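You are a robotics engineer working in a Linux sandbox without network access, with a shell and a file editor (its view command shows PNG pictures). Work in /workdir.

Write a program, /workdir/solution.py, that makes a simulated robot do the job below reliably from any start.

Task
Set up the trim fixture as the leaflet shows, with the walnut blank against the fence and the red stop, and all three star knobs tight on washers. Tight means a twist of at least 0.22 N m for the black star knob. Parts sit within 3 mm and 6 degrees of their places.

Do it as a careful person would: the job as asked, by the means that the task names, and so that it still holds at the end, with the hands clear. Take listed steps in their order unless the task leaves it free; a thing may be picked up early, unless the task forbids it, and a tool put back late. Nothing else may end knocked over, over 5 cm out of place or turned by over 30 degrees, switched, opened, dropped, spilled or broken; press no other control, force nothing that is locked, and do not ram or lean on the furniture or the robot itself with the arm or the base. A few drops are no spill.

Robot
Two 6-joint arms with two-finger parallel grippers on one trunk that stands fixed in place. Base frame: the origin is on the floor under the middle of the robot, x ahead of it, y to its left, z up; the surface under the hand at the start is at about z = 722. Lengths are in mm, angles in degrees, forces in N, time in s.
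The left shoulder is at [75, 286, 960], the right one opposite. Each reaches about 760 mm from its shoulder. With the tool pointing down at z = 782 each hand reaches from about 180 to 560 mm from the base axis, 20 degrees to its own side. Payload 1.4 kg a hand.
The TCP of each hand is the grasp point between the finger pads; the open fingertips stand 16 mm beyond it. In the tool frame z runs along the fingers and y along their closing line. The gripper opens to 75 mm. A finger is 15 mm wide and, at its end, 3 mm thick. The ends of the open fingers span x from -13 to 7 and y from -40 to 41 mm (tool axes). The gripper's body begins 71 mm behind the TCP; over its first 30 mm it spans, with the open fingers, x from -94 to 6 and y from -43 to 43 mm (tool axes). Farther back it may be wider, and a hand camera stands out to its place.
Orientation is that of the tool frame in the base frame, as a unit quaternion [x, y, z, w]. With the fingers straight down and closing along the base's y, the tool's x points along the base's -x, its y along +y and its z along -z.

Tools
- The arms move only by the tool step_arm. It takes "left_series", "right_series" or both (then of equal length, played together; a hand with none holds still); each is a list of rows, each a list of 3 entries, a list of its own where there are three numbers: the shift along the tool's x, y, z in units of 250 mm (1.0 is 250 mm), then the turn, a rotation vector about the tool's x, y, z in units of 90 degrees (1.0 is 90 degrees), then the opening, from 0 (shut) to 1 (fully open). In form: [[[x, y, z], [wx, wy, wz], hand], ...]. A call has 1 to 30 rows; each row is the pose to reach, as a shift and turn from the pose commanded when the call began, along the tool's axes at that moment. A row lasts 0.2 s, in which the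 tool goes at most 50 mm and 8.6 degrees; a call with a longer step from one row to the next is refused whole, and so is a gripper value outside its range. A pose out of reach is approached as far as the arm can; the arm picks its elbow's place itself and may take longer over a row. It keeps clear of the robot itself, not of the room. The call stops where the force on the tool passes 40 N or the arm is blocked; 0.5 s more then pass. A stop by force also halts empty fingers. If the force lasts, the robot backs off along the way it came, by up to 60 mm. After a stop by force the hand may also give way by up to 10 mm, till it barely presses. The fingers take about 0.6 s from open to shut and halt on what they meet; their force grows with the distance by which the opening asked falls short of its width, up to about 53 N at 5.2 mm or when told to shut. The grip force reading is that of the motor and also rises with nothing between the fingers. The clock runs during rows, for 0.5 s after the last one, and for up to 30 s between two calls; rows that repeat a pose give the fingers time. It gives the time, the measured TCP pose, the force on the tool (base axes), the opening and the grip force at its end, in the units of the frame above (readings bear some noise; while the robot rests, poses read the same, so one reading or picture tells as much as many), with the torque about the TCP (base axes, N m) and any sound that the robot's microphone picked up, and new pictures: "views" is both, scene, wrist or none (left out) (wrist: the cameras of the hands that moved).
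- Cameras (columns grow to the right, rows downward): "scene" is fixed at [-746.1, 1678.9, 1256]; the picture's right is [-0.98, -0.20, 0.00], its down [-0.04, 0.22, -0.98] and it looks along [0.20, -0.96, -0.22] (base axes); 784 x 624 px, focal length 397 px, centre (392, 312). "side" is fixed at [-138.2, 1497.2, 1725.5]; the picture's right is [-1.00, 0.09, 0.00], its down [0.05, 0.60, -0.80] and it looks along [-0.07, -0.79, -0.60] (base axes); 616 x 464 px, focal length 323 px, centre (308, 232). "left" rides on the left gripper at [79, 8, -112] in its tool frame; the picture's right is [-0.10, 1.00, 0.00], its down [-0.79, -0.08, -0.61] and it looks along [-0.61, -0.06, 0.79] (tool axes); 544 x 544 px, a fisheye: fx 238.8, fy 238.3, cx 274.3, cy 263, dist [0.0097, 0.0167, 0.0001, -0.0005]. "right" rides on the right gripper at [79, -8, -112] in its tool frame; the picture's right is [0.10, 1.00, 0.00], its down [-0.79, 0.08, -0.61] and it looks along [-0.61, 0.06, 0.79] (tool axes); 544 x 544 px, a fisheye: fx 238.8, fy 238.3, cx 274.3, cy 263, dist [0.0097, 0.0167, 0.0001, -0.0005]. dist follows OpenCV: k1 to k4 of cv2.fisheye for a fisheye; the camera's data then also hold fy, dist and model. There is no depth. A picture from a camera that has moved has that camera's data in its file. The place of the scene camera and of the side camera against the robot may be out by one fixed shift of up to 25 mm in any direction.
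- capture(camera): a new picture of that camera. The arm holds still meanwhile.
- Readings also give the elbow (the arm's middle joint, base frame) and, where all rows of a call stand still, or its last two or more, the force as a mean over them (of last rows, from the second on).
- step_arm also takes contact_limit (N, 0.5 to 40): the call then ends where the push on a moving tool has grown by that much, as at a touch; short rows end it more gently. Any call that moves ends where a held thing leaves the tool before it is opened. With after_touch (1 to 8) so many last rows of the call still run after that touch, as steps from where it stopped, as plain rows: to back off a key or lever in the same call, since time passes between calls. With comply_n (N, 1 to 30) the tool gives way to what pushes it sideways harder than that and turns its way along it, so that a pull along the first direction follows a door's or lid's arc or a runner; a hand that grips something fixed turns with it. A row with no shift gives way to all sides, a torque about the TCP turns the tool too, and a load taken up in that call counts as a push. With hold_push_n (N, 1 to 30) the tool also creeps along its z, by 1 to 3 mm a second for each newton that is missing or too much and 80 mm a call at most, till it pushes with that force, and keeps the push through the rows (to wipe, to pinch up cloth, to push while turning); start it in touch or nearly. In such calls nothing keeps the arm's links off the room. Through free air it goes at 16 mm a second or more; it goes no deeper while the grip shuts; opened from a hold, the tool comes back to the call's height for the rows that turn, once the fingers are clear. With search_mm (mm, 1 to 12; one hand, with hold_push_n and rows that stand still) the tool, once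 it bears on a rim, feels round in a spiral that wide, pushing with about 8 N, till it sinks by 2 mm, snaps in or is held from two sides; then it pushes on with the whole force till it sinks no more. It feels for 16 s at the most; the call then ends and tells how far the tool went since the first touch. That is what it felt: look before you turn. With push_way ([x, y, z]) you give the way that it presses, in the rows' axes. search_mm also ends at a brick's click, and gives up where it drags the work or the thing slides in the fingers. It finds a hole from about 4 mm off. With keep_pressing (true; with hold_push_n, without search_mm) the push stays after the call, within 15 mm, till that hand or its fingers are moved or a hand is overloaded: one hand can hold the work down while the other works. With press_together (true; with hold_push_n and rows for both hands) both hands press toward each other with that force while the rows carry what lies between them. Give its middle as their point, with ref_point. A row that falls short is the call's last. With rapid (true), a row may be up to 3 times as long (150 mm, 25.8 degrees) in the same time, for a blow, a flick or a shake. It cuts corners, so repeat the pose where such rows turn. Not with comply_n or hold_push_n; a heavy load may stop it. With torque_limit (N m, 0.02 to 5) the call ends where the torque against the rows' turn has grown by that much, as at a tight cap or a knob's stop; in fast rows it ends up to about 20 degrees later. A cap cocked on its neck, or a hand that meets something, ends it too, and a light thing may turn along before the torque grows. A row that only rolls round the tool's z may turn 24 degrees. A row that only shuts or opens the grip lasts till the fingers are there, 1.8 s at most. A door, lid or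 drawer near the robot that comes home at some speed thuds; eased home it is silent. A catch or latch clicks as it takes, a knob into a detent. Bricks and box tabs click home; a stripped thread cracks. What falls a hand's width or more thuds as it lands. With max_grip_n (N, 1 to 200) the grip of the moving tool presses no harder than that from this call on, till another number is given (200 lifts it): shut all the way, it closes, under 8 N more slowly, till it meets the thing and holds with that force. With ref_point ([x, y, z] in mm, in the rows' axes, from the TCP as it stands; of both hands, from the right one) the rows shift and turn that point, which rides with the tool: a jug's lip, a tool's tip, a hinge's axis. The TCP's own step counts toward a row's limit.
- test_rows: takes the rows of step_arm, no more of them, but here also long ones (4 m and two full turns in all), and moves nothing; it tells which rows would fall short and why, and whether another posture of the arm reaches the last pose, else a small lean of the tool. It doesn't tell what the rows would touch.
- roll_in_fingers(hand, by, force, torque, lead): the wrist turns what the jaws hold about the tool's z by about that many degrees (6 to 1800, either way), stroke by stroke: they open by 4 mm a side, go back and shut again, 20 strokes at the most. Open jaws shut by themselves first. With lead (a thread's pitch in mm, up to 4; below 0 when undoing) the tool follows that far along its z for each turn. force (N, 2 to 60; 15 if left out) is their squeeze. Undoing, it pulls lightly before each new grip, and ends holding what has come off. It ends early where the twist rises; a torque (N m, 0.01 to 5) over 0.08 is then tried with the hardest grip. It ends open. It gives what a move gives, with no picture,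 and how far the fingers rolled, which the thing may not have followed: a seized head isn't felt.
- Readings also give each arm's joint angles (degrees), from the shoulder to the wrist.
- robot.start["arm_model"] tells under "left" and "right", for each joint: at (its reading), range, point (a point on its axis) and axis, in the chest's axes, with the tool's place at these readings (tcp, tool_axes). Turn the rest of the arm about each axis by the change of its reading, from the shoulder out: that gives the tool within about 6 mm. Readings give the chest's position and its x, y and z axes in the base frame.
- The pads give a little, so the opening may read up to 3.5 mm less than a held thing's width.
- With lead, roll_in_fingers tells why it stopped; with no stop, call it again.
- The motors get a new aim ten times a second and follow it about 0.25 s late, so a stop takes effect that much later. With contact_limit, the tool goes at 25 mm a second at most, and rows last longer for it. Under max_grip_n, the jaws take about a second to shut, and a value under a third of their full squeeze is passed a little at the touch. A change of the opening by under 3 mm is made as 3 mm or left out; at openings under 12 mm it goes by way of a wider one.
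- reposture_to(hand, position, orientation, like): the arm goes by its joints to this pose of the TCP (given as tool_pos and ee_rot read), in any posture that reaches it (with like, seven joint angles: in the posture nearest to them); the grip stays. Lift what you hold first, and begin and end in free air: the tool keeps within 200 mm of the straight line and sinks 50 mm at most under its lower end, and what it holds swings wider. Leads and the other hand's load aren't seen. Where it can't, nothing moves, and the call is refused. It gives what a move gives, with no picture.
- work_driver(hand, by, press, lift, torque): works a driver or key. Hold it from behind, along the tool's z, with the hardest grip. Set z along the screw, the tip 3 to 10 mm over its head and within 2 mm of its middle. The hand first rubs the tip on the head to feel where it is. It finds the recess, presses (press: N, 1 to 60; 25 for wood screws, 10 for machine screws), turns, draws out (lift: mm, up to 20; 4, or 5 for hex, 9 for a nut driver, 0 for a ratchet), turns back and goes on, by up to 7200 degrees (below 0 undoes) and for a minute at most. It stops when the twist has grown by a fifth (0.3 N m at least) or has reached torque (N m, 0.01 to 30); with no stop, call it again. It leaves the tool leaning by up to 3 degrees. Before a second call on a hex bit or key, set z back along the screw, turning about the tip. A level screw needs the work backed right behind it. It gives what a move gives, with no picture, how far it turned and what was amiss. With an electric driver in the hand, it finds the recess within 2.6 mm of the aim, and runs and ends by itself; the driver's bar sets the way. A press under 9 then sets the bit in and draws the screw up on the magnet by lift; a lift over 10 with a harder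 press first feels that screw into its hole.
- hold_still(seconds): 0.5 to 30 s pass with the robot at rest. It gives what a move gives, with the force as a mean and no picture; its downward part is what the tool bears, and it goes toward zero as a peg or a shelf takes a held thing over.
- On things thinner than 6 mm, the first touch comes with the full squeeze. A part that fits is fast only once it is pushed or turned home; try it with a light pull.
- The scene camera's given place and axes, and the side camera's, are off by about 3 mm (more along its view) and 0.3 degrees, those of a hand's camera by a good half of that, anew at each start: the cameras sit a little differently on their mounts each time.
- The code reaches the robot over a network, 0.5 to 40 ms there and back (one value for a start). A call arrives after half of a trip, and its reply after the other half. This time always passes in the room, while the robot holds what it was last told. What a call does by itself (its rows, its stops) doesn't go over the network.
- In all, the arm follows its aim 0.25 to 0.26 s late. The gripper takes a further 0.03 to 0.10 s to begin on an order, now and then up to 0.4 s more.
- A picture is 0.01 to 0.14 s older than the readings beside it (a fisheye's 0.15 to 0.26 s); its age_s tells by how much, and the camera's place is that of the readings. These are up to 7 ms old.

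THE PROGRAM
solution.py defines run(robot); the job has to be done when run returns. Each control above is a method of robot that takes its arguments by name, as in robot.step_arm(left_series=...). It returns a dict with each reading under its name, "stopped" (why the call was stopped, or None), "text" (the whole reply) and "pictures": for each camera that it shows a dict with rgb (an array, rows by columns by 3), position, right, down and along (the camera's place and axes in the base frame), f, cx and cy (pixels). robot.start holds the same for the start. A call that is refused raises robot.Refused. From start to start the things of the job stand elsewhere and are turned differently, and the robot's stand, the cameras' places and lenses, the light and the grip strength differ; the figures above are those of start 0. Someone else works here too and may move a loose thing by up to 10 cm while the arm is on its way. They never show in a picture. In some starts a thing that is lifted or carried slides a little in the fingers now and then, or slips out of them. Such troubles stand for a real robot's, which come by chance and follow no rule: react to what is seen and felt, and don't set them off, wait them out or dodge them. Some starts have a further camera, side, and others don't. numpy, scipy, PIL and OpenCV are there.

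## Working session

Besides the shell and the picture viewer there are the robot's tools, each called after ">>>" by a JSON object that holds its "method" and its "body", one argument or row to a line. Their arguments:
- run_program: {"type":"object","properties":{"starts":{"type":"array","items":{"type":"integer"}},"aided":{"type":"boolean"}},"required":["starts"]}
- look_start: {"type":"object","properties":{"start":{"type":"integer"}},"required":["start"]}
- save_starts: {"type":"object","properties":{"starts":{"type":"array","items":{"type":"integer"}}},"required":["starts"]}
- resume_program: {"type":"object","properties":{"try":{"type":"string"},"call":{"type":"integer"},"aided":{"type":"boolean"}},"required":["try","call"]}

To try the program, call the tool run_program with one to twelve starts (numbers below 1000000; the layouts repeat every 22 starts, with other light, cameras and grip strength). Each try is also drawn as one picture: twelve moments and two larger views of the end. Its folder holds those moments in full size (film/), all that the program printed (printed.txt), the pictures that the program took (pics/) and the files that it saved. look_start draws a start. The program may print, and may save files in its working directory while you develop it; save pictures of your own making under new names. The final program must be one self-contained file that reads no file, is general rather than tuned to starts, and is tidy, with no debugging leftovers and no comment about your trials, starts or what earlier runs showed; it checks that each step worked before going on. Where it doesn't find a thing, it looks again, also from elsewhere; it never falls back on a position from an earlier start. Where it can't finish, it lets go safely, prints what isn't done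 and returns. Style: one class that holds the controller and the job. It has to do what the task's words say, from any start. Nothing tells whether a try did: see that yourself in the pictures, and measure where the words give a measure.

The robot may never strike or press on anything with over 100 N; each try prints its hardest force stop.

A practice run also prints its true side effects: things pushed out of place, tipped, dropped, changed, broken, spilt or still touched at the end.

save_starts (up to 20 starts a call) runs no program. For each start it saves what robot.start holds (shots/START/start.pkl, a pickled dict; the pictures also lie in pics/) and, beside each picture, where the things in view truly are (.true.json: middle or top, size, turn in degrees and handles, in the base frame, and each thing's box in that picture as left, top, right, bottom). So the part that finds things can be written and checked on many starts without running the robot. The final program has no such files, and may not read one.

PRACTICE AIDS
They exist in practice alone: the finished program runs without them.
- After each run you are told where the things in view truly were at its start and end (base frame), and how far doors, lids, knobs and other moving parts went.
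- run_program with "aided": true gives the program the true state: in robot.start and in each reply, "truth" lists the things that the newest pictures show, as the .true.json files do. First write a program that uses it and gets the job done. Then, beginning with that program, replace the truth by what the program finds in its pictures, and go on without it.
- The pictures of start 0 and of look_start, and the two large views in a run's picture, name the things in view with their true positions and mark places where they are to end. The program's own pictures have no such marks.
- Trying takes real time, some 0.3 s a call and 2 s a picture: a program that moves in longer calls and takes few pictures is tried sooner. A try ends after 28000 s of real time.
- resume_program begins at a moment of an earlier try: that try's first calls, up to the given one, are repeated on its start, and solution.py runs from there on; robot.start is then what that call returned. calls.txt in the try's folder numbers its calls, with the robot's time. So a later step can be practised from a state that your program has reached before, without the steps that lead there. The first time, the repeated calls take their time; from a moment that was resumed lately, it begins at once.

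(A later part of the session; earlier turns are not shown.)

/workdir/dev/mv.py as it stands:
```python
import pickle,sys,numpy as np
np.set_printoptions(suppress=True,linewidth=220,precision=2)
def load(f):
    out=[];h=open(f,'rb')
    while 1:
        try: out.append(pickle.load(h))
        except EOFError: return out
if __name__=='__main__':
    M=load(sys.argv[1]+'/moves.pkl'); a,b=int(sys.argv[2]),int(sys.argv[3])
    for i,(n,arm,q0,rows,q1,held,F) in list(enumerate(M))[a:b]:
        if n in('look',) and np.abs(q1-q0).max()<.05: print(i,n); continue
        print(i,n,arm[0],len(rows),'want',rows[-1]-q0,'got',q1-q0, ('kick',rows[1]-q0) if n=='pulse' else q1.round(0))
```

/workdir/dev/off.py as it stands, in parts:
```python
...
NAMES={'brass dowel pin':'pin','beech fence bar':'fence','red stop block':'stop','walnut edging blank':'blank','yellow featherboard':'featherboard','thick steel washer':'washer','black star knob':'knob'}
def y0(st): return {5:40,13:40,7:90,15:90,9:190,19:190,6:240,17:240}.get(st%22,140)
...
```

>>> {"method": "run_program", "body": {
  "starts": [220,221,222,224,229,232,237,240],
  "aided": true
}}

```text
start 220: the program ran to its end; ended at 1379 s after 625 calls; force stops 0; side effects: none; picture: runs/021_start220/film.png
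truly, at the start (base frame, mm): brass dowel pin middle [460.0, -183.0, 759.0], turned -90.0 degrees; brass dowel pin middle [460.0, -227.0, 759.0], turned -90.0 degrees; beech fence bar middle [545.0, 345.0, 749.0], turned 0.0 degrees; red stop block middle [631.0, -106.0, 742.0], turned -156.0 degrees; walnut edging blank middle [600.0, 418.0, 744.0], turned -178.0 degrees; yellow featherboard middle [592.0, 501.0, 742.0], turned -158.0 degrees; thick steel washer middle [460.0, -122.0, 743.0], turned -90.0 degrees; thick steel washer middle [515.0, -122.0, 743.0], turned -90.0 degrees; thick steel washer middle [570.0, -122.0, 743.0], turned -90.0 degrees; black star knob middle [443.0, -48.0, 746.0], turned -74.0 degrees; black star knob middle [530.0, -195.0, 746.0], turned 0.0 degrees; black star knob middle [558.0, -314.0, 734.0], turned -119.0 degrees; studded fixture plate middle [510.0, 140.0, 759.0], turned -90.0 degrees; fixture parts board middle [545.0, 140.0, 735.0], turned -90.0 degrees
truly, at the end (base frame, mm): beech fence bar middle [557.0, 140.0, 766.0], turned -90.0 degrees; red stop block middle [507.0, 28.0, 759.0], turned -91.0 degrees; walnut edging blank middle [394.0, 496.0, 740.0], turned 96.0 degrees; yellow featherboard middle [592.0, 501.0, 742.0], turned -158.0 degrees; thick steel washer middle [460.0, -122.0, 743.0], turned -90.0 degrees; thick steel washer middle [515.0, -122.0, 743.0], turned -90.0 degrees; thick steel washer middle [570.0, -122.0, 743.0], turned -90.0 degrees; black star knob middle [443.0, -48.0, 746.0], turned -74.0 degrees; black star knob middle [530.0, -195.0, 746.0], turned 0.0 degrees; black star knob middle [558.0, -314.0, 734.0], turned -119.0 degrees; studded fixture plate middle [510.0, 140.0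, 759.0], turned -90.0 degrees
Trying again, since the blank is not on its seat.
Trying again, since neither hand can take the blank.
Trying again, since neither hand can take the blank.
Trying again, since neither hand can take the blank.
Trying again, since neither hand can take the blank.
Trying again, since neither hand can take the blank.
Trying again, since neither hand can take the blank.
Gave up, since it went wrong too often. Not done: blank, featherboard, washer, washer, washer, knob, knob, knob.

start 221: the program ran to its end; ended at 1656 s after 802 calls; force stops 0; side effects: none; picture: runs/021_start221/film.png
truly, at the start (base frame, mm): brass dowel pin middle [460.0, -183.0, 759.0], turned -90.0 degrees; brass dowel pin middle [460.0, -227.0, 759.0], turned -90.0 degrees; beech fence bar middle [545.0, 345.0, 749.0], turned 0.0 degrees; red stop block middle [654.0, 36.0, 742.0], turned -144.0 degrees; walnut edging blank middle [545.0, 405.0, 744.0], turned 0.0 degrees; yellow featherboard middle [584.0, 504.0, 742.0], turned -165.0 degrees; thick steel washer middle [460.0, -122.0, 743.0], turned -90.0 degrees; thick steel washer middle [515.0, -122.0, 743.0], turned -90.0 degrees; thick steel washer middle [570.0, -122.0, 743.0], turned -90.0 degrees; black star knob middle [412.0, -77.0, 746.0], turned -177.0 degrees; black star knob middle [579.0, -179.0, 746.0], turned 58.0 degrees; black star knob middle [644.0, -277.0, 737.0], turned 152.0 degrees; studded fixture plate middle [510.0, 140.0, 759.0], turned -90.0 degrees; fixture parts board middle [545.0, 140.0, 735.0], turned -90.0 degrees
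truly, at the end (base frame, mm): brass dowel pin middle [558.0, 240.0, 764.0], turned -57.0 degrees; brass dowel pin middle [558.0, 40.0, 764.0], turned -76.0 degrees; beech fence bar middle [557.0, 141.0, 766.0], turned -90.0 degrees; red stop block middle [507.0, 28.0, 759.0], turned -90.0 degrees; walnut edging blank middle [522.0, 266.0, 757.0], turned -89.0 degrees; yellow featherboard middle [584.0, 504.0, 742.0], turned -165.0 degrees; thick steel washer middle [460.0, -122.0, 743.0], turned -90.0 degrees; thick steel washer middle [515.0, -122.0, 743.0], turned -90.0 degrees; thick steel washer middle [570.0, -122.0, 743.0], turned -90.0 degrees; black star knob middle [412.0, -77.0, 746.0], turned -177.0 degrees; black star knob middle [579.0, -179.0, 746.0], turned 58.0 degrees; black star knob middle [644.0, -277.0, 737.0], turned 152.0 degrees; studded fixture plate middle [510.0, 140.0, 759.0], turned -90.0 degrees; fixture parts board middle [545.0, 140.0, 735.0], turned -90.0 degrees
Trying again, since the stop would not go on.
Trying again, since the blank is not on its seat.
Trying again, since neither hand can take the blank.
Trying again, since neither hand can take the blank.
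Trying again, since neither hand can take the blank.
Trying again, since neither hand can take the blank.
Trying again, since neither hand can take the blank.
Trying again, since neither hand can take the blank.
Gave up, since it went wrong too often. Not done: blank, featherboard, washer, washer, washer, knob, knob, knob.

start 222: the program ran to its end; ended at 863 s after 371 calls; force stops 0; side effects: none; picture: runs/021_start222/film.png
truly, at the start (base frame, mm): brass dowel pin middle [460.0, -183.0, 759.0], turned -90.0 degrees; brass dowel pin middle [460.0, -227.0, 759.0], turned -90.0 degrees; beech fence bar middle [545.0, 345.0, 749.0], turned 0.0 degrees; red stop block middle [687.0, 90.0, 742.0], turned 179.0 degrees; walnut edging blank middle [545.0, 405.0, 744.0], turned 0.0 degrees; yellow featherboard middle [572.0, 527.0, 742.0], turned -136.0 degrees; thick steel washer middle [460.0, -122.0, 743.0], turned -90.0 degrees; thick steel washer middle [515.0, -122.0, 743.0], turned -90.0 degrees; thick steel washer middle [570.0, -122.0, 743.0], turned -90.0 degrees; black star knob middle [367.0, -89.0, 739.0], turned 119.0 degrees; black star knob middle [539.0, -278.0, 737.0], turned -157.0 degrees; black star knob middle [636.0, -159.0, 746.0], turned 132.0 degrees; studded fixture plate middle [510.0, 140.0, 759.0], turned -90.0 degrees; fixture parts board middle [545.0, 140.0, 735.0], turned -90.0 degrees
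truly, at the end (base frame, mm): brass dowel pin middle [460.0, -183.0, 759.0], turned -90.0 degrees; brass dowel pin middle [460.0, -227.0, 759.0], turned -90.0 degrees; beech fence bar middle [545.0, 345.0, 749.0], turned 0.0 degrees; red stop block middle [588.0, 240.0, 756.0], turned 122.0 degrees; walnut edging blank middle [545.0, 405.0, 744.0], turned 0.0 degrees; yellow featherboard middle [572.0, 527.0, 742.0], turned -136.0 degrees; thick steel washer middle [460.0, -122.0, 743.0], turned -90.0 degrees; thick steel washer middle [515.0, -122.0, 743.0], turned -90.0 degrees; thick steel washer middle [570.0, -122.0, 743.0], turned -90.0 degrees; black star knob middle [367.0, -89.0, 739.0], turned 119.0 degrees; black star knob middle [539.0, -278.0, 737.0], turned -157.0 degrees; black star knob middle [636.0, -159.0, 746.0], turned 132.0 degrees; studded fixture plate middle [509.0, 140.0, 759.0], turned -90.0 degrees; fixture parts board middle [545.0, 140.0, 735.0], turned -90.0 degrees
Trying again, since the stop is no longer where it was.
Trying again, since the stop is no longer where it was.
Trying again, since no loose stop is to be seen.
Trying again, since the stop is no longer where it was.
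Trying again, since the stop is no longer where it was.
Trying again, since no loose stop is to be seen.
Trying again, since no loose stop is to be seen.
Gave up, since it went wrong too often. Not done: pin, pin, fence, stop, blank, featherboard, washer, washer, washer, knob, knob, knob.

start 224: the program ran to its end; ended at 2116 s after 1000 calls; force stops 0; side effects: none; picture: runs/021_start224/film.png
truly, at the start (base frame, mm): brass dowel pin middle [460.0, -183.0, 759.0], turned -90.0 degrees; brass dowel pin middle [460.0, -227.0, 759.0], turned -90.0 degrees; beech fence bar middle [545.0, 345.0, 749.0], turned 0.0 degrees; red stop block middle [665.0, 79.0, 742.0], turned -173.0 degrees; walnut edging blank middle [545.0, 405.0, 744.0], turned 0.0 degrees; yellow featherboard middle [620.0, 503.0, 742.0], turned -76.0 degrees; thick steel washer middle [460.0, -122.0, 743.0], turned -90.0 degrees; thick steel washer middle [515.0, -122.0, 743.0], turned -90.0 degrees; thick steel washer middle [570.0, -122.0, 743.0], turned -90.0 degrees; black star knob middle [424.0, -76.0, 746.0], turned 94.0 degrees; black star knob middle [595.0, -246.0, 746.0], turned -171.0 degrees; black star knob middle [645.0, -183.0, 746.0], turned -172.0 degrees; studded fixture plate middle [510.0, 140.0, 759.0], turned -90.0 degrees; fixture parts board middle [545.0, 140.0, 735.0], turned -90.0 degrees
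truly, at the end (base frame, mm): brass dowel pin middle [558.0, 240.0, 764.0], turned -57.0 degrees; brass dowel pin middle [558.0, 40.0, 764.0], turned -77.0 degrees; beech fence bar middle [558.0, 141.0, 766.0], turned -90.0 degrees; red stop block middle [506.0, 27.0, 759.0], turned -93.0 degrees; walnut edging blank middle [536.0, 159.0, 761.0], turned -90.0 degrees; yellow featherboard middle [500.0, 175.0, 759.0], turned -90.0 degrees; thick steel washer middle [485.0, 220.0, 768.0], turned -76.0 degrees; thick steel washer middle [485.0, 130.0, 768.0], turned -90.0 degrees; thick steel washer middle [493.0, 28.0, 768.0], turned -78.0 degrees; black star knob middle [486.0, 220.0, 782.0], turned 107.0 degrees; black star knob middle [493.0, 28.0, 782.0], turned -153.0 degrees; black star knob middle [486.0, 130.0, 782.0], turned -148.0 degrees; studded fixture plate middle [510.0, 140.0, 759.0], turned -90.0 degrees; fixture parts board middle [545.0, 140.0, 735.0], turned -90.0 degrees
Trying again, since row 6 steps farther than a row can; nothing moved.
Trying again, since row 5 steps farther than a row can; nothing moved.
The trim fixture is set up.

start 229: the program ran to its end; ended at 803 s after 428 calls; force stops 0; side effects: none; picture: runs/021_start229/film.png
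truly, at the start (base frame, mm): brass dowel pin middle [460.0, -133.0, 759.0], turned -90.0 degrees; brass dowel pin middle [460.0, -177.0, 759.0], turned -90.0 degrees; beech fence bar middle [545.0, 395.0, 749.0], turned 0.0 degrees; red stop block middle [678.0, -9.0, 742.0], turned -16.0 degrees; walnut edging blank middle [545.0, 455.0, 744.0], turned 0.0 degrees; yellow featherboard middle [640.0, 524.0, 742.0], turned -176.0 degrees; thick steel washer middle [460.0, -72.0, 743.0], turned -90.0 degrees; thick steel washer middle [515.0, -72.0, 743.0], turned -90.0 degrees; thick steel washer middle [570.0, -72.0, 743.0], turned -90.0 degrees; black star knob middle [394.0, -44.0, 746.0], turned -88.0 degrees; black star knob middle [551.0, -204.0, 746.0], turned -44.0 degrees; black star knob middle [638.0, -88.0, 746.0], turned -24.0 degrees; studded fixture plate middle [510.0, 190.0, 759.0], turned -90.0 degrees; fixture parts board middle [545.0, 190.0, 735.0], turned -90.0 degrees
truly, at the end (base frame, mm): brass dowel pin middle [555.0, 91.0, 756.0], turned 0.0 degrees; brass dowel pin middle [558.0, 290.0, 764.0], turned -45.0 degrees; beech fence bar middle [545.0, 395.0, 749.0], turned 0.0 degrees; red stop block middle [334.0, 178.0, 730.0], turned -60.0 degrees; walnut edging blank middle [545.0, 455.0, 744.0], turned 0.0 degrees; yellow featherboard middle [640.0, 524.0, 742.0], turned -176.0 degrees; thick steel washer middle [460.0, -72.0, 743.0], turned -90.0 degrees; thick steel washer middle [515.0, -72.0, 743.0], turned -90.0 degrees; thick steel washer middle [570.0, -72.0, 743.0], turned -90.0 degrees; black star knob middle [394.0, -44.0, 746.0], turned -88.0 degrees; black star knob middle [551.0, -204.0, 746.0], turned -44.0 degrees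; black star knob middle [638.0, -88.0, 746.0], turned -24.0 degrees; studded fixture plate middle [510.0, 190.0, 759.0], turned -90.0 degrees; fixture parts board middle [545.0, 190.0, 735.0], turned -90.0 degrees
Trying again, since the pin is no longer where it was.
Trying again, since the pin is no longer where it was.
Trying again, since the pin is no longer where it was.
Trying again, since the pin is no longer where it was.
Trying again, since the pin is no longer where it was.
Trying again, since the pin is no longer where it was.
Trying again, since the pin would not go on.
Trying again, since the pin is not on its seat.
Gave up, since it went wrong too often. Not done: pin, fence, stop, blank, featherboard, washer, washer, washer, knob, knob, knob.

start 232: the program ran to its end; ended at 2016 s after 976 calls; force stops 0; side effects: none; picture: runs/021_start232/film.png
truly, at the start (base frame, mm): brass dowel pin middle [460.0, -183.0, 759.0], turned -90.0 degrees; brass dowel pin middle [460.0, -227.0, 759.0], turned -90.0 degrees; beech fence bar middle [545.0, 345.0, 749.0], turned 0.0 degrees; red stop block middle [644.0, -69.0, 742.0], turned -8.0 degrees; walnut edging blank middle [610.0, 393.0, 744.0], turned -178.0 degrees; yellow featherboard middle [492.0, 544.0, 741.0], turned 99.0 degrees; thick steel washer middle [460.0, -122.0, 743.0], turned -90.0 degrees; thick steel washer middle [515.0, -122.0, 743.0], turned -90.0 degrees; thick steel washer middle [570.0, -122.0, 743.0], turned -90.0 degrees; black star knob middle [470.0, -65.0, 746.0], turned 0.0 degrees; black star knob middle [516.0, -247.0, 746.0], turned -72.0 degrees; black star knob middle [566.0, -190.0, 746.0], turned -4.0 degrees; studded fixture plate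 middle [510.0, 140.0, 759.0], turned -90.0 degrees; fixture parts board middle [545.0, 140.0, 735.0], turned -90.0 degrees
truly, at the end (base frame, mm): brass dowel pin middle [557.0, 240.0, 764.0], turned -46.0 degrees; brass dowel pin middle [557.0, 40.0, 764.0], turned -76.0 degrees; beech fence bar middle [557.0, 140.0, 766.0], turned -90.0 degrees; red stop block middle [506.0, 27.0, 759.0], turned -93.0 degrees; walnut edging blank middle [536.0, 158.0, 761.0], turned 90.0 degrees; yellow featherboard middle [499.0, 175.0, 759.0], turned -90.0 degrees; thick steel washer middle [485.0, 220.0, 768.0], turned -75.0 degrees; thick steel washer middle [485.0, 130.0, 768.0], turned -75.0 degrees; thick steel washer middle [493.0, 28.0, 768.0], turned -62.0 degrees; black star knob middle [485.0, 220.0, 782.0], turned 47.0 degrees; black star knob middle [493.0, 28.0, 782.0], turned -29.0 degrees; black star knob middle [485.0, 130.0, 782.0], turned 84.0 degrees; studded fixture plate middle [509.0, 140.0, 759.0], turned -90.0 degrees; fixture parts board middle [545.0, 140.0, 735.0], turned -90.0 degrees
Trying again, since row 5 steps farther than a row can; nothing moved.
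The trim fixture is set up.

start 237: the program ran to its end; ended at 540 s after 216 calls; force stops 0; side effects: none; picture: runs/021_start237/film.png
truly, at the start (base frame, mm): brass dowel pin middle [460.0, -83.0, 759.0], turned -90.0 degrees; brass dowel pin middle [460.0, -127.0, 759.0], turned -90.0 degrees; beech fence bar middle [545.0, 445.0, 749.0], turned 0.0 degrees; red stop block middle [688.0, -31.0, 742.0], turned 118.0 degrees; walnut edging blank middle [545.0, 505.0, 744.0], turned 0.0 degrees; yellow featherboard middle [473.0, 613.0, 742.0], turned -139.0 degrees; thick steel washer middle [460.0, -22.0, 743.0], turned -90.0 degrees; thick steel washer middle [515.0, -22.0, 743.0], turned -90.0 degrees; thick steel washer middle [570.0, -22.0, 743.0], turned -90.0 degrees; black star knob middle [362.0, -3.0, 734.0], turned 30.0 degrees; black star knob middle [507.0, -147.0, 746.0], turned 66.0 degrees; black star knob middle [620.0, -117.0, 746.0], turned -59.0 degrees; studded fixture plate middle [510.0, 240.0, 759.0], turned -90.0 degrees; fixture parts board middle [545.0, 240.0, 735.0], turned -90.0 degrees
truly, at the end (base frame, mm): beech fence bar middle [539.0, 441.0, 749.0], turned -2.0 degrees; red stop block middle [294.0, 0.0, 730.0], turned -180.0 degrees; walnut edging blank middle [541.0, 501.0, 744.0], turned -2.0 degrees; yellow featherboard middle [472.0, 611.0, 742.0], turned -141.0 degrees; thick steel washer middle [440.0, -24.0, 743.0], turned -92.0 degrees; thick steel washer middle [495.0, -25.0, 743.0], turned -92.0 degrees; thick steel washer middle [551.0, -27.0, 743.0], turned -92.0 degrees; black star knob middle [348.0, -2.0, 734.0], turned 28.0 degrees; black star knob middle [484.0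, -150.0, 746.0], turned 64.0 degrees; black star knob middle [598.0, -123.0, 746.0], turned -61.0 degrees; studded fixture plate middle [498.0, 237.0, 759.0], turned -92.0 degrees; fixture parts board middle [533.0, 236.0, 735.0], turned -92.0 degrees; trim fixture leaflet middle [820.0, 240.0, 855.0], turned -90.0 degrees
Trying again, since the pin is no longer where it was.
Trying again, since the pin is no longer where it was.
Trying again, since the pin is no longer where it was.
Trying again, since the pin is no longer where it was.
Trying again, since the pin is no longer where it was.
Trying again, since the pin is no longer where it was.
 "solution.py", line 794, in sightings
    looks = (looks / (weights + 0.01)).astype(np.float32)
            ^^^^^^^^^^^^^^^^^^^^^^^^^^^^^^^^^
AttributeError: 'float' object has no attribute 'astype'

start 240: the program ran to its end; ended at 2410 s after 1169 calls; force stops 0; side effects: none; picture: runs/021_start240/film.png
truly, at the start (base frame, mm): brass dowel pin middle [460.0, -183.0, 759.0], turned -90.0 degrees; brass dowel pin middle [460.0, -227.0, 759.0], turned -90.0 degrees; beech fence bar middle [545.0, 345.0, 749.0], turned 0.0 degrees; red stop block middle [637.0, -48.0, 742.0], turned 52.0 degrees; walnut edging blank middle [502.0, 387.0, 744.0], turned 176.0 degrees; yellow featherboard middle [547.0, 548.0, 741.0], turned -59.0 degrees; thick steel washer middle [460.0, -122.0, 743.0], turned -90.0 degrees; thick steel washer middle [515.0, -122.0, 743.0], turned -90.0 degrees; thick steel washer middle [570.0, -122.0, 743.0], turned -90.0 degrees; black star knob middle [394.0, -99.0, 746.0], turned 33.0 degrees; black star knob middle [536.0, -282.0, 739.0], turned 141.0 degrees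; black star knob middle [578.0, -195.0, 746.0], turned 68.0 degrees; studded fixture plate middle [510.0, 140.0, 759.0], turned -90.0 degrees; fixture parts board middle [545.0, 140.0, 735.0], turned -90.0 degrees
truly, at the end (base frame, mm): brass dowel pin middle [557.0, 240.0, 764.0], turned -57.0 degrees; brass dowel pin middle [558.0, 40.0, 764.0], turned -79.0 degrees; beech fence bar middle [557.0, 140.0, 766.0], turned -90.0 degrees; red stop block middle [506.0, 26.0, 759.0], turned -93.0 degrees; walnut edging blank middle [536.0, 157.0, 761.0], turned 90.0 degrees; yellow featherboard middle [500.0, 175.0, 759.0], turned -90.0 degrees; thick steel washer middle [486.0, 220.0, 768.0], turned -80.0 degrees; thick steel washer middle [485.0, 130.0, 768.0], turned -104.0 degrees; thick steel washer middle [493.0, 27.0, 768.0], turned -78.0 degrees; black star knob middle [486.0, 220.0, 782.0], turned 107.0 degrees; black star knob middle [493.0, 28.0, 782.0], turned -92.0 degrees; black star knob middle [486.0, 130.0, 782.0], turned 151.0 degrees; studded fixture plate middle [510.0, 140.0, 759.0], turned -90.0 degrees; fixture parts board middle [545.0, 140.0, 735.0], turned -90.0 degrees
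Trying again, since the blank is not on its seat.
The trim fixture is set up.
```

```bash
cd /workdir; cat > dev/lg.sh <<'E'
#!/bin/bash
# lg.sh run from to width : compact log
awk -v a=${2:-0} -v b=${3:-99999} '$1+0>=a && $1+0<=b' /workdir/runs/$1/log.txt | grep -v " view \| refine \|File\|^    \| sunk " | awk '/ line /{n++; last=$0; next} {if(n){print last; n=0} print}' | sed "s/  */ /g; s/\[ /[/g; s/np.float64//g; s/'TRUE', //; s/\.0,/,/g; s/\.0\]/]/g; s/, {})/)/" | cut -c1-${4:-130}
E
dev/lg.sh 021_start237 0 130; echo; dev/lg.sh 021_start222 0 110
```

```text
26 survey [('fe', (0.52)), ('st', (0.6)), ('fe', (0.5)), ('bl', (0.55)), ('kn', (0.5)), ('kn', (0.47)), ('kn', (0.42)), ('pi', (0.
30 fetch stop [143.8 -271.4 25. ] [((0.55), [144.3, -271.6, 19.8])]
30 PLAN stop
30 DRAG right 3.79 [125.9 -277.1 43.4] [28.9 -317.3 43.4] [0.8 0. -0.6]
32 hover stop 0.53
32 hover-truth [145.1 -272.6 19.8] ([143, -271, 20], 118, 0)
36 pressed [13. 2.7 4.5 2.7 -2.9 -2. ] [13.5 4.4 2.8]
42 fetch stop [48.1 -312.8 25. ] [((0.55), [132.9, -275.7, 21.3])]
42 PLAN stop right 10.67 2.43 8
44 hover stop 0.12
44 hover-truth [130.6 -275.3 21.1] ([125, -279, 20], 117, 0)
51 gripped 43.2 [-0.2 -0.4 1.9 -0.2 -0.1 -0.1]
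58 put [2.4 5.1 0.4 1.5 0.1 0.5] [-0.3 0. 2.2]
60 == CKPT 0 t=151 real=260 cpu=35
65 fetch pin [-85.1 -323.1 25. ] []
75 fetch pin [-80. -220. 12.] [((0.27), [-97.5, -340.8, 31])]
75 PLAN pin right 27.49 6.71 5
75 DRAG right 2.12 [-102.3 -326.7 52. ] [-199.3 -286.5 52. ] [0. 0. -1.]
77 hover pin 0.01
77 hover-truth [-96.9 -340.8 31. ] ([-109, -327, 37], -102, 12)
77 MISHAP the pin is no longer where it was
82 fetch pin [-85.1 -366.5 25. ] []
86 fetch pin [-80. -440. 12.] []
96 fetch pin [-80. -220. 12.] [((0.34), [-100.1, -366.3, 50.6])]
96 PLAN pin left 5.61 0.83 1
99 hover pin 0.01
99 hover-truth [-99.8 -366.4 50.6] ([-107, -368, 37], -92, 0)
99 MISHAP the pin is no longer where it was
104 fetch pin [-96.9 -340.8 25. ] []
108 fetch pin [-80. -440. 12.] []
118 fetch pin [-80. -220. 12.] [((0.31), [-98.9, -325.6, 31])]
118 PLAN pin left 12.11 7.36 1
118 DRAG right 2.11 [-105.3 -312.1 52. ] [-210.3 -312.1 52. ] [0. 0. -1.]
120 hover pin 0.01
120 hover-truth [-99.6 -326. 31. ] ([-109, -325, 37], -100, 9)
120 MISHAP the pin is no longer where it was
125 fetch pin [-99.8 -366.4 25. ] []
129 fetch pin [-80. -440. 12.] [((0.48), [-98.4, -367.5, 36.9])]
129 PLAN pin left 5.69 0.9 1
AttributeError: 'float' object has no attribute 'astype'


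26 survey [('fe', (0.5)), ('st', (0.54)), ('fe', (0.5)), ('bl', (0.55)), ('kn', (0.47)), ('kn', (0.38)), ('kn', (0.34)), ('pi', (0
31 fetch stop [142.3 -50.4 25. ] [((0.45), [141.2, -49.2, 20.6])]
31 PLAN stop
31 DRAG left 2.73 [135.4 -35.1 44.9] [61.2 39.2 44.9] [0.7 -0.2 -0.7]
33 hover stop 0.45
33 hover-truth [142.3 -51.4 20.2] ([142, -50, 20], 179, 0)
38 pressed [-16.2 1. -15.3 0.5 3.9 0.1] [3.5 -3. 6.2]
44 fetch stop [68. 22.9 25. ] []
48 fetch stop [90. 0. 12.] []
52 fetch stop [-80. 0. 12.] [((0.3), [94.9, 7.8, 20.1])]
52 PLAN stop left 13.57 5.16 8
54 hover stop 0.05
54 hover-truth [94.6 7.8 20.1] ([87, 10, 34], 100, 90)
54 MISHAP the stop is no longer where it was
58 fetch stop [94.6 7.8 25. ] []
62 fetch stop [90. 0. 12.] []
66 fetch stop [-80. 0. 12.] [((0.31), [101.4, 4.8, 20.1])]
66 PLAN stop left 13.25 4.5 8
68 hover stop 0.04
68 hover-truth [101.5 5. 20.1] ([94, 11, 34], 88, 90)
68 MISHAP the stop is no longer where it was
72 fetch stop [101.5 5. 25. ] [((0.26), [107.1, 3.8, 19.7])]
72 PLAN stop left 13.97 5.19 11
72 DRAG left 1.36 [102.2 3.9 44.5] [69.6 82.4 44.5] [0.6 0. -0.8]
74 hover stop 0.19
74 hover-truth [106.9 3. 19.7] ([94, 11, 34], 88, 90)
82 pressed [-3.2 11.5 -1.6 1.4 0.7 1.4] [4.6 -3.1 5.6]
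88 fetch stop [74.3 81.5 25. ] []
92 fetch stop [90. 0. 12.] []
96 fetch stop [90. 220. 12.] []
100 fetch stop [-80. 0. 12.] []
104 fetch stop [-80. 220. 12.] []
109 fetch stop [90. -220. 12.] []
```

```bash
cd /workdir; for s in 221 224 229 232 240; do echo == $s; dev/lg.sh 021_start$s 0 2000 140 | grep -A6 DRAG | grep "DRAG\|pressed\|fetch\|truth" | head -12; done; echo; dev/lg.sh 021_start229 60 430 120 | grep -v "fetch.*\[\]" | head -70
```

```text
== 221
406 DRAG left 3.33 [-5.8 -1.3 74.7] [-42.7 14. 74.7] [0.2 -0.1 -1. ]
408 hover-truth [-8. 18.6 46.1] ([-8, 18, 47], -90, 4)
411 pressed [-41.9 14.5 -28.8 3.1 9.9 0.1] [3. -2. -0.1]
417 fetch blank [-44.9 33.9 25. ] [((0.64), [-14.6, 21.8, 38.3])]
417 DRAG left 0.33 [-15. 22.4 64.3] [-46.9 54.2 64.3] [0. 0. -1.]
419 hover-truth [-14.9 21.6 38.3] ([-15, 22, 39], -92, 0)
422 pressed [-23.3 6.1 -18.6 0.7 5.8 0.6] [4. -1.8 1.9]
428 fetch blank [-46.7 53.5 25. ] [((0.54), [-21.5, 25.6, 30.1])]
428 DRAG left 0.19 [-18.6 22.1 53.1] [-37.8 68.2 53.1] [0.1 -0.2 -1. ]
430 hover-truth [-23. 25.4 30.1] ([-23, 24, 35], -92, 90)
437 pressed [-1.9 -1. 3. 0.2 0.5 -0.2] [4. -4.4 8.4]
443 fetch blank [-42.1 71.6 25. ] [((0.5), [-41, 64.1, 30.8])]
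== 224
31 DRAG left 1.6 [114.3 -48.2 44.3] [57.7 8.4 44.3] [0.6 -0.2 -0.8]
33 hover-truth [120.1 -63.1 19.5] ([120, -61, 20], -173, 0)
38 pressed [-2.1 3.5 -0.9 0.5 0.4 0.3] [4.5 -2.9 7.3]
44 fetch stop [63.5 -6.5 25. ] [((0.63), [65.3, -2.1, 19.4])]
243 DRAG left 0.92 [74.8 363.4 43.9] [-22.2 323.2 43.9] [0.5 0.2 -0.9]
245 hover-truth [75.8 364.1 19.1] ([75, 363, 20], -76, 0)
249 pressed [-4.5 -1.6 -1. -0.2 1. 0.4] [4.4 2.9 7.4]
255 fetch featherboard [-21.2 323.9 25. ] [((0.6), [-6.8, 329, 19.4])]
== 229
30 DRAG right 3.75 [123.9 -215.7 43.5] [18.9 -215.7 43.5] [0.6 0.5 -0.6]
32 hover-truth [134.1 -198.5 19.4] ([133, -199, 20], -16, 0)
37 pressed [0.2 7.2 -2.1 -0.4 -1.5 2.7] [12.4 5. 2.1]
43 fetch stop [29.1 -198.5 25. ] [((0.57), [38, -195.4, 19.4])]
66 DRAG right 1.13 [-83.7 -330. 52. ] [-83.7 -355. 52. ] [0. 0. -1.]
68 hover-truth [-76.7 -342.8 31. ] ([-87, -325, 37], -93, 11)
73 fetch pin [-85. -367.2 25. ] [((0.36), [-85.8, -367.3, 36.8])]
115 DRAG right 0.11 [-83.6 -330.7 52. ] [-104.8 -309.5 52. ] [0. 0. -1.]
117 hover-truth [-75.6 -342.3 31. ] ([-87, -325, 37], -93, 11)
122 fetch pin [-75.6 -342.3 25. ] []
126 fetch pin [-80. -440. 12.] []
130 fetch pin [-80. -220. 12.] [((0.23), [-75.8, -343.3, 31])]
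== 232
30 DRAG right 1.33 [94.2 -211. 44.8] [-10.8 -211. 44.8] [0.6 0.2 -0.8]
32 hover-truth [99.5 -209. 19.7] ([99, -209, 20], -8, 0)
35 pressed [-7.2 -1.2 -4.3 -0.3 1.5 0.2] [5.3 1.1 7.1]
41 fetch stop [-5.5 -209. 25. ] [((0.56), [-2.5, -210.3, 19.9])]
== 240
30 DRAG right 1.72 [85.9 -189.6 43.9] [-19.1 -189.6 43.9] [0.7 0.2 -0.7]
32 hover-truth [92. -187.8 19.6] ([92, -188, 20], 52, 0)
35 pressed [-4.9 -0.6 -2.6 -0.4 1. 0.3] [5. -0.2 5.8]
41 fetch stop [-13. -187.8 25. ] [((0.57), [-10.6, -189.9, 19.8])]
243 DRAG left 3.6 [-8.8 37.8 65.8] [-47.7 76.6 65.8] [0. 0. -1.]
245 hover-truth [-8.9 17.2 39.7] ([-8, 17, 39], 90, 0)
248 pressed [-3.9 -0.4 -3. 0.2 0.8 -0.1] [4.5 -3.7 6.2]
254 fetch blank [-47.8 56.1 25. ] [((0.69), [-48.6, 51.4, 38.7])]
302 DRAG left 0.6 [8.8 397.2 45.9] [-65.4 322.9 45.9] [0.4 0.1 -0.9]
304 hover-truth [1.7 409. 18.4] ([2, 409, 19], -59, 9)
307 pressed [-5.6 -2.5 -3.3 -0.5 1.5 -0. ] [3.8 3.8 7.5]
313 fetch featherboard [-72.6 334.8 25. ] [((0.3), [-71.8, 338.5, 15.2])]

66 fetch pin [-80. -220. 12.] [((0.21), [-75.8, -343.1, 31])]
66 PLAN pin
66 DRAG right 1.13 [-83.7 -330. 52. ] [-83.7 -355. 52. ] [0. 0. -1.]
68 hover pin 0.03
68 hover-truth [-76.7 -342.8 31. ] ([-87, -325, 37], -93, 11)
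68 MISHAP the pin is no longer where it was
73 fetch pin [-85. -367.2 25. ] [((0.36), [-85.8, -367.3, 36.8])]
73 PLAN pin left 11.25 1.57 1
76 hover pin 0.39
76 hover-truth [-85.2 -367.1 36.7] ([-85, -367, 37], -90, 0)
84 gripped 8.7 [0.8 -0. 2.2 -0.3 0.1 -0.1]
97 line 2 [0.1 -0.5 0. -0.1 0.3 0.4] 6.67
99 entered [-0.5 0.5 -11.1 -0.1 0.4 0.1] [0.5 -0.9 0. ]
102 SEAT pin 0.37 [0. 0.4 -0.7 -0.1 -0.1 -0. ]
102 seat-truth 1 [12.7 100.5 41.3] ([13, 100, 42], -45, 0)
102 == CKPT 1 t=232 real=371 cpu=43
115 fetch pin [-80. -220. 12.] [((0.22), [-75.5, -343.5, 31])]
115 PLAN pin
115 DRAG right 0.11 [-83.6 -330.7 52. ] [-104.8 -309.5 52. ] [0. 0. -1.]
117 hover pin 0.03
117 hover-truth [-75.6 -342.3 31. ] ([-87, -325, 37], -93, 11)
117 MISHAP the pin is no longer where it was
130 fetch pin [-80. -220. 12.] [((0.23), [-75.8, -343.3, 31])]
130 PLAN pin
130 DRAG right 0.11 [-83.6 -330.4 52. ] [-104.8 -309.2 52. ] [0. 0. -1.]
132 hover pin 0.01
132 hover-truth [-75.8 -342.4 31. ] ([-87, -325, 37], -93, 11)
132 MISHAP the pin is no longer where it was
145 fetch pin [-80. -220. 12.] [((0.27), [-77.6, -340.5, 31])]
145 PLAN pin
145 DRAG right 0.11 [-85. -327.4 52. ] [-102.7 -309.7 52. ] [0. 0. -1.]
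147 hover pin 0.03
147 hover-truth [-78.2 -341. 31. ] ([-87, -325, 37], -93, 11)
147 MISHAP the pin is no longer where it was
160 fetch pin [-80. -220. 12.] [((0.26), [-77.3, -341, 31])]
160 PLAN pin
160 DRAG right 0.11 [-84.9 -328. 52. ] [-102.5 -310.3 52. ] [0. 0. -1.]
162 hover pin 0.02
162 hover-truth [-77.9 -341.6 31. ] ([-87, -325, 37], -93, 11)
162 MISHAP the pin is no longer where it was
175 fetch pin [-80. -220. 12.] [((0.24), [-76.1, -343.7, 31])]
175 PLAN pin
175 DRAG right 0.11 [-83.7 -330.7 52. ] [-104.9 -309.5 52. ] [0. 0. -1.]
177 hover pin 0.01
177 hover-truth [-76.7 -343.9 31. ] ([-87, -325, 37], -93, 11)
177 MISHAP the pin is no longer where it was
190 fetch pin [-80. -220. 12.] [((0.27), [-77.3, -341, 31])]
190 PLAN pin
190 DRAG right 0.11 [-84.9 -327.9 52. ] [-102.5 -310.2 52. ] [0. 0. -1.]
192 hover pin 0.02
192 hover-truth [-77.3 -341.7 31. ] ([-87, -325, 37], -93, 11)
200 pressed [-16.1 10. -10. 1.5 2.9 0.1] [1.4 -0.1 -0.2]
206 fetch pin [-95. -324. 25.] [((0.2), [-80.3, -328.5, 36.9])]
206 PLAN pin left 8.64 2.63 1
209 hover pin 0.38
209 hover-truth [-80.5 -328. 36.9] ([-83, -326, 37], -101, 12)
217 gripped 8.7 [1. 1.5 -1.8 -0.1 -0. 0.2]
226 line 1 [0.2 0.3 0. 0.2 0.3 0.7] 5.0
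228 entered [5.4 -2. -1.5 -0.6 -1.3 0. ] [0.2 -0.8 0.6]
238 line 2 [0. -0.4 0. -0.1 0.5 1.2] 3.34
240 entered [5.2 -1.4 -2.1 -0.6 -1.6 0.3] [-1.1 0.5 -0.2]
249 line 2 [0.2 -0.1 0. 0.2 0.8 1.3] 2.52
251 entered [2.6 -1.3 -0. -0.5 -0.9 -0. ] [-2.4 1. -0.4]
258 line 1 [0.4 -0.1 0. 0. 0.3 -0.4] 3.66
262 entered [4.2 -1.5 -7.6 -0.4 -1.1 -0. ] [0.8 0.2 -0.1]
268 line 1 [-0.2 -0. 0. 0.2 0.6 0.5] 5.11
272 entered [-0.1 -0.2 -4.5 -0.1 -0.2 -0.1] [-1.6 0.2 1.1]
289 line 3 [6.8 -3. 3.5 -0.4 -0.6 0.8] 1.02
294 SLID
299 line 5 [-0.4 0. 0. 0.1 1.6 -0. ] 4.04
```

```bash
cd /workdir; for s in 220 221 224 232 240; do echo == $s; dev/lg.sh 021_start$s 0 2000 120 | awk '/CKPT 4/{p=1} /CKPT 5/{p=0} /SEAT stop/{a=$0; getline; b=$0} p&&!q{print a; print b; q=1} p' | grep -v "fetch\|hover\|CKPT" | head -14; done
```

```text
== 220
208 SEAT stop 0.57 [0.5 -0.3 0.2 0.2 0.9 -0. ]
208 seat-truth 1 [-37.9 -112.5 37.1] ([-38, -112, 37], -90, 0)
212 PLAN blank left 5.77 0.77 1
217 gripped 11.0 [0.5 0.4 -0.2 0.1 0.1 0. ]
253 line 6 [-0.4 2.3 -2.7 1. 0.6 -0.1] 7.17
258 SLID
258 line 7 [0.6 3.7 0. 3.5 0.5 -0.3] 5.51
264 put [2.4 -4. 4.5 -2.3 -0.3 0.1] [2.5 -0.4 2. ]
271 squeezed 41.8
274 SEAT blank 0.6 [-1.4 -6.5 2.4 -0.8 0.1 -0.4]
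274 seat-truth 1 [-9.7 13.3 41.3] ([-9, 16, 47], 90, 4)
278 SEAT blank 0.54 [-0.5 -3.2 7.9 -4. -0.8 0.1]
278 seat-truth 2 [-8.8 16.6 46.8] ([-9, 16, 47], 90, 4)
283 pressed [-1.8 0.5 -1.3 0.2 0.5 -0. ] [3.4 -0.8 8.6]
== 221
309 SEAT stop 0.63 [0.9 0.5 -1. -0.1 -0.7 -0.3]
309 seat-truth 1 [-37.5 -111.7 35.9] ([-38, -111, 37], -90, 0)
313 PLAN blank left 4.45 0.16 1
324 gripped 11.1 [0.8 0.2 1.8 -0.6 -0.4 0.1]
330 SLID
340 line 2 [-2. 0.9 -2.5 0.7 1.3 -0.1] 7.03
345 SLID
345 line 3 [-0.6 2.1 0. 6.8 0.9 -0.2] 3.95
350 SLID
355 line 5 [-0.5 -0.3 0. 0.6 0.8 0.4] 4.7
357 put [1.3 -0.6 5. -0.3 -0.3 0.1] [-1.5 0.9 0.7]
371 squeezed 41.6
374 SEAT blank 0.5 [-1.8 -1.1 0.2 -0.1 -0.1 -0.8]
374 seat-truth 1 [-10.1 18.7 39.1] ([-9, 18, 47], -90, 4)
== 224
204 SEAT stop 0.7 [1.1 0.4 -0.5 -0.1 -0.4 -0.1]
204 seat-truth 1 [-37.3 -111.8 36.4] ([-38, -112, 37], -90, 0)
208 PLAN blank left 5.02 0.14 1
213 gripped 11.3 [0.2 -0.6 -0.3 -0. 0.1 -0.3]
219 SLID
227 line 2 [-0.3 -0.2 0. 0.5 0.4 -0. ] 3.75
229 put [1.4 -0.5 2.2 -0.5 -0.3 -0. ] [-1.4 0.8 1.4]
236 squeezed 41.8
239 SEAT blank 0.68 [0.2 -0.2 0.1 -0.1 -0. 0.4]
239 seat-truth 1 [-8.1 19.6 39. ] ([-8, 19, 39], -90, 0)
== 232
226 SEAT stop 0.61 [0.9 -0.6 -0.9 0.1 -0.6 0. ]
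226 seat-truth 1 [-37.5 -112.8 36. ] ([-38, -113, 37], -90, 0)
230 PLAN blank left 5.52 0.97 1
237 gripped 10.9 [-0.5 -0.1 -0.4 -0.2 0.1 0. ]
248 line 1 [-0.4 -0.1 0. -0.2 0.8 0. ] 5.81
250 put [0.6 -1.4 0.8 -0.5 0. 0.1] [-1.9 0.7 0.3]
258 squeezed 41.6
261 SEAT blank 0.63 [-0.3 -2.3 -0.7 -0.5 -0.1 0.1]
261 seat-truth 1 [-8.6 17.5 38.2] ([-8, 18, 39], 90, 0)
265 SEAT blank 0.61 [-0.2 -1.9 1.3 0.3 -1.7 0.2]
265 seat-truth 2 [-8.5 17.9 40.2] ([-8, 18, 39], 90, 0)
== 240
197 SEAT stop 0.67 [0.8 -0.4 -0.5 0.3 -0.5 -0.3]
197 seat-truth 1 [-37.6 -112.6 36.4] ([-38, -113, 37], -90, 0)
201 PLAN blank left 4.33 0.03 1
206 gripped 10.9 [-0.8 -0.2 -0.4 0.3 -0.1 -0.1]
210 SLID
212 SLID
222 line 2 [0.1 0.4 0. 0. 0.3 -0. ] 6.36
224 put [0.9 -0.6 -2.2 -0.5 -0. 0.1] [-0.3 -0.5 -0.4]
232 squeezed 41.6
235 SEAT blank 0.64 [0.2 -2. 0.1 -0.1 -0. 0.4]
235 seat-truth 1 [-8.1 17.8 39. ] ([-8, 17, 39], 90, 0)
239 SEAT blank 0.61 [-0.2 -2.5 1. -0. -1.3 0.4]
239 seat-truth 2 [-8.5 17.3 39.9] ([-8, 17, 39], 90, 0)
239 MISHAP the blank is not on its seat
```

```bash
cd /workdir/dev; cat > th.py <<'E'
# th.py run kind : history of the true pose of the parts of a kind (aided runs)
from off import *
from mv import load
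import sys
run=sys.argv[1]; st=int(run.split('start')[1]); last={}
for d in load('/workdir/runs/%s/views.pkl'%run):
    T=d['truth']; L=T if isinstance(T,list) else [t for v in T.values() for t in (v['things'] if isinstance(v,dict) else v)]
    for t in L:
        k=NAMES.get(t['name'],t['name'].split()[-1])
        if k in sys.argv[2].split(','):
            r=((np.array(t['centre'])-(545,y0(st),722)).astype(int).tolist(),t['yaw'],t['tilt'])
            if last.get(k)!=r and d['call']>=int(sys.argv[3]) and d['call']<=int(sys.argv[4]): print(d['call'],k,*r,end=' | ')
            last[k]=r
print()
E
for s in 224 232; do python3 th.py 021_start$s stop,blank,plate 228 2000; grep CKPT ../runs/021_start$s/log.txt | awk '{printf "%s:%s ",$4,$1}'; echo; done; cd ..;  dev/lg.sh 021_start224 380 1000 110 | grep -v "fetch\|truth" | awk '/stroke/{n++; if(n%6>1) next} {print}' | head -70
```

```text
229 blank [-17, 18, 43] -90.0 3 | 233 blank [-17, 19, 39] -90.0 0 | 239 blank [-8, 19, 39] -90.0 0 | 834 blank [-9, 19, 39] -90.0 0 | 
0:59 1:92 2:132 3:161 4:204 5:239 6:287 7:312 8:338 9:377 10:580 11:806 
241 blank [-22, 18, 55] 89.0 0 | 243 blank [-18, 24, 45] 90.0 1 | 248 stop [-39, -113, 37] -93.0 0 | 248 blank [-16, 19, 45] 90.0 2 | 250 blank [-18, 18, 40] 90.0 1 | 254 blank [-18, 18, 39] 90.0 0 | 261 blank [-8, 18, 39] 90.0 0 | 412 blank [-9, 18, 39] 90.0 0 | 765 plate [-36, 0, 37] -90.0 0 | 
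0:55 1:87 2:123 3:156 4:226 5:265 6:303 7:330 8:357 9:383 10:574 11:774 
381 PLAN knob left 3.68 0.26 1
384 hover knob 0.44
388 gripped 34.2 [0.2 -0.6 1.1 -0.3 -0.2 -0.2]
396 line 1 [0.3 -0.1 0. 0. 0.5 -0.1] 5.12
398 entered [0.8 0. -6.7 0.1 0.4 -0.1] [0.2 -0.4 2. ]
402 SEAT knob 0.39 [0.3 0.1 -0.1 0.2 0.6 0.4]
402 screw left 120 0.2 45.0 0.0
404 knob 0.44 [-0.2 0.1 -0.3 0. -0. -0.2]
410 stroke -29.82 -120.0 66.82 34.5 0.03 [-0.3 -1.4 0.9]
430 knob 0.36 [-0.2 -0. -0.3 0.1 -0. 2.1]
441 stroke 0.0 -120.0 64.51 34.8 0.05 [-2. -0.5 0.1]
448 stroke -0.0 -120.0 64.1 34.5 0.06 [0.6 -0.6 -0.4]
457 knob 0.35 [-0.1 0. -0.4 0.1 0. 1.7]
483 stroke 0.0 -120.0 61.6 34.5 0.05 [-1.8 -1. 0.1]
485 knob 0.36 [-0.1 -0. -0.1 0.1 -0. 1.3]
491 stroke 1.27 -120.0 61.13 34.5 0.04 [0.1 -1.2 0.6]
493 knob 0.37 [-0.1 -0.1 0.2 0.1 0. 0.8]
508 knob 0.35 [-0.1 0. -0.1 0. 0. 1.1]
523 knob 0.33 [-0.1 -0.1 0.2 0.1 0. 0.7]
538 knob 0.33 [-0.1 -0. -0. 0. 0. 0.5]
556 knob 0.33 [-0.2 -0. -0. 0.1 0. 0.5]
568 stroke 0.49 -120.0 59.31 34.8 0.44 [0.5 -1.2 -0.3]
570 knob 0.32 [-0.2 -0.1 0.3 0.1 0. 5.8]
571 MISHAP row 6 steps farther than a row can; nothing moved
571 screw left 120 0.2 45.0 0.0
573 knob 0.43 [0.2 -0. 0.4 -0. 0. -0.3]
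577 stroke 5.49 -7.06 59.63 35.4 0.51 [-0.4 -0.6 0.6]
580 SEAT knob 0.48 [0.1 0. -0.3 -0.3 0.4 8.5]
580 == CKPT 10 t=1194 real=1796 cpu=81
585 PLAN knob right 8.21 1.12 4
587 hover knob 0.22
591 gripped 34.2 [-1.1 -0.3 -0.6 -0.2 0.3 0.1]
598 put [-0.9 1.3 0.9 0. 0.7 -0.8] [-0.4 -0.8 -0.5]
605 PLAN knob left 3.12 0.05 1
607 hover knob 0.42
612 gripped 33.9 [-0.3 0. -1. 0.4 0.1 0.1]
626 line 2 [0.3 -0. 0. 0. -0.2 -1.8] 2.89
628 entered [0.2 0.2 -6.3 0.1 0. 0.8] [1. -0.4 -0.6]
632 SEAT knob 0.49 [-0.1 -0. -0.4 0.2 0.2 0.5]
632 screw left 120 0.22 30.0 0.0
634 knob 0.44 [0.2 -0.1 0.1 0. 0.1 -0.2]
664 knob 0.39 [-0.2 -0.1 -0.7 0.1 -0. 3.1]
670 stroke 3.06 -120.0 64.81 34.5 0.03 [-1.1 0.4 -0.2]
677 stroke 0.0 -120.0 64.39 34.8 0.04 [-1.3 0.1 -0.1]
692 knob 0.34 [-0.3 -0.2 0.8 0.1 -0.1 2.4]
712 stroke 0.0 -120.0 63.08 34.8 0.05 [0.7 -0.7 -0.5]
718 stroke -0.0 -120.0 62.67 34.5 0.05 [-2.8 0.6 -0.6]
720 knob 0.38 [-0.2 -0.1 -0.1 0.1 -0. 2. ]
733 knob 0.39 [-0.2 -0.1 -0.3 0.1 -0.1 2.6]
749 knob 0.39 [-0.3 -0.2 0. 0.1 -0.1 0.5]
765 knob 0.38 [-0.3 -0.1 -0.2 0.1 -0.1 0.6]
779 stroke 0.58 -120.0 59.93 34.5 0.05 [-1.8 0.2 0.1]
781 knob 0.38 [-0.2 -0.1 -0.2 0.1 -0. 1.1]
794 stroke 1.1 -120.0 59.36 34.8 0.47 [-0.5 -1.1 -0.3]
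796 knob 0.32 [-0.3 -0.3 1.4 0.1 -0.1 6.3]
797 MISHAP row 5 steps farther than a row can; nothing moved
797 screw left 120 0.22 30.0 0.0
799 knob 0.43 [0.1 -0.2 -0.5 -0. 0.1 -0.6]
806 SEAT knob 0.5 [0.2 -0.1 -0.4 0. 0.7 8.7]
806 == CKPT 11 t=1684 real=2529 cpu=97
811 PLAN knob right 5.97 0.55 1
813 hover knob 0.25
816 gripped 34.2 [0.6 0.6 -0.7 -0.2 -0.2 -0.1]
832 line 2 [0.3 -0.3 0. 0.1 -0. -0.6] 3.14
834 entered [-0. 0.5 -6.3 -0.2 0.3 -0.2] [0.3 -0.7 -0.1]
838 SEAT knob 0.29 [0.2 0.3 -0.3 0.1 -0.5 -0.5]
838 screw left 120 0.54 30.0 15.0
841 knob 0.45 [0.2 -0.1 -0.2 0. 0. -0.2]
864 stroke -0.0 -120.0 65.64 34.8 0.04 [0. 0.1 0.6]
866 knob 0.43 [0. 0.1 -0.4 0. 0. 0.6]
```

```bash
cd /workdir; sed -n '436,452p;556,570p' runs/021_start224/calls.txt | cut -c1-150; sed -n '200,240p' runs/021_start224/calls.txt | cut -c1-70 | awk '{printf "%s; ", $0}'
```

```text
436 886.1 s step_arm
437 889.0 s step_arm
438 890.4 s step_arm
439 893.1 s step_arm
440 896.0 s step_arm
441 899.0 s step_arm
442 900.7 s step_arm
443 903.8 s step_arm
444 905.2 s step_arm
445 906.5 s step_arm
446 909.4 s step_arm
447 912.6 s step_arm
448 915.5 s step_arm
449 917.2 s step_arm
450 920.2 s step_arm
451 921.5 s step_arm
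452 922.9 s step_arm
556 1144.3 s step_arm
557 1147.4 s step_arm
558 1150.1 s step_arm
559 1152.2 s step_arm
560 1154.4 s step_arm
561 1156.5 s step_arm
562 1158.7 s step_arm
563 1160.8 s step_arm
564 1162.9 s step_arm
565 1165.2 s step_arm
566 1167.3 s step_arm
567 1169.4 s step_arm
568 1171.6 s step_arm
569 1173.3 s step_arm
570 1174.0 s step_arm
200 402.8 s step_arm; 201 403.6 s step_arm; 202 405.2 s step_arm; 203 407.6 s step_arm; 204 408.3 s step_arm; 205 412.5 s step_arm; 206 413.2 s step_arm; 207 416.4 s step_arm; 208 417.1 s step_arm; 209 422.4 s step_arm; 210 423.2 s step_arm; 211 425.8 s step_arm; 212 427.2 s step_arm; 213 428.9 s step_arm; 214 429.6 s step_arm; 215 432.1 s step_arm; 216 435.6 s step_arm; 217 436.4 s step_arm; 218 438.6 s step_arm; 219 439.4 s step_arm; 220 440.8 s step_arm; 221 442.1 s step_arm; 222 443.5 s step_arm; 223 444.8 s step_arm; 224 445.6 s step_arm; 225 447.0 s step_arm; 226 448.4 s step_arm; 227 449.1 s step_arm; 228 452.3 s step_arm; 229 453.1 s step_arm; 230 454.7 s step_arm; 231 457.0 s step_arm; 232 459.5 s step_arm; 233 460.2 s step_arm; 234 461.9 s step_arm; 235 464.2 s step_arm; 236 470.6 s step_arm; 237 472.3 s step_arm; 238 474.6 s step_arm; 239 475.4 s step_arm; 240 479.4 s step_arm; 
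```

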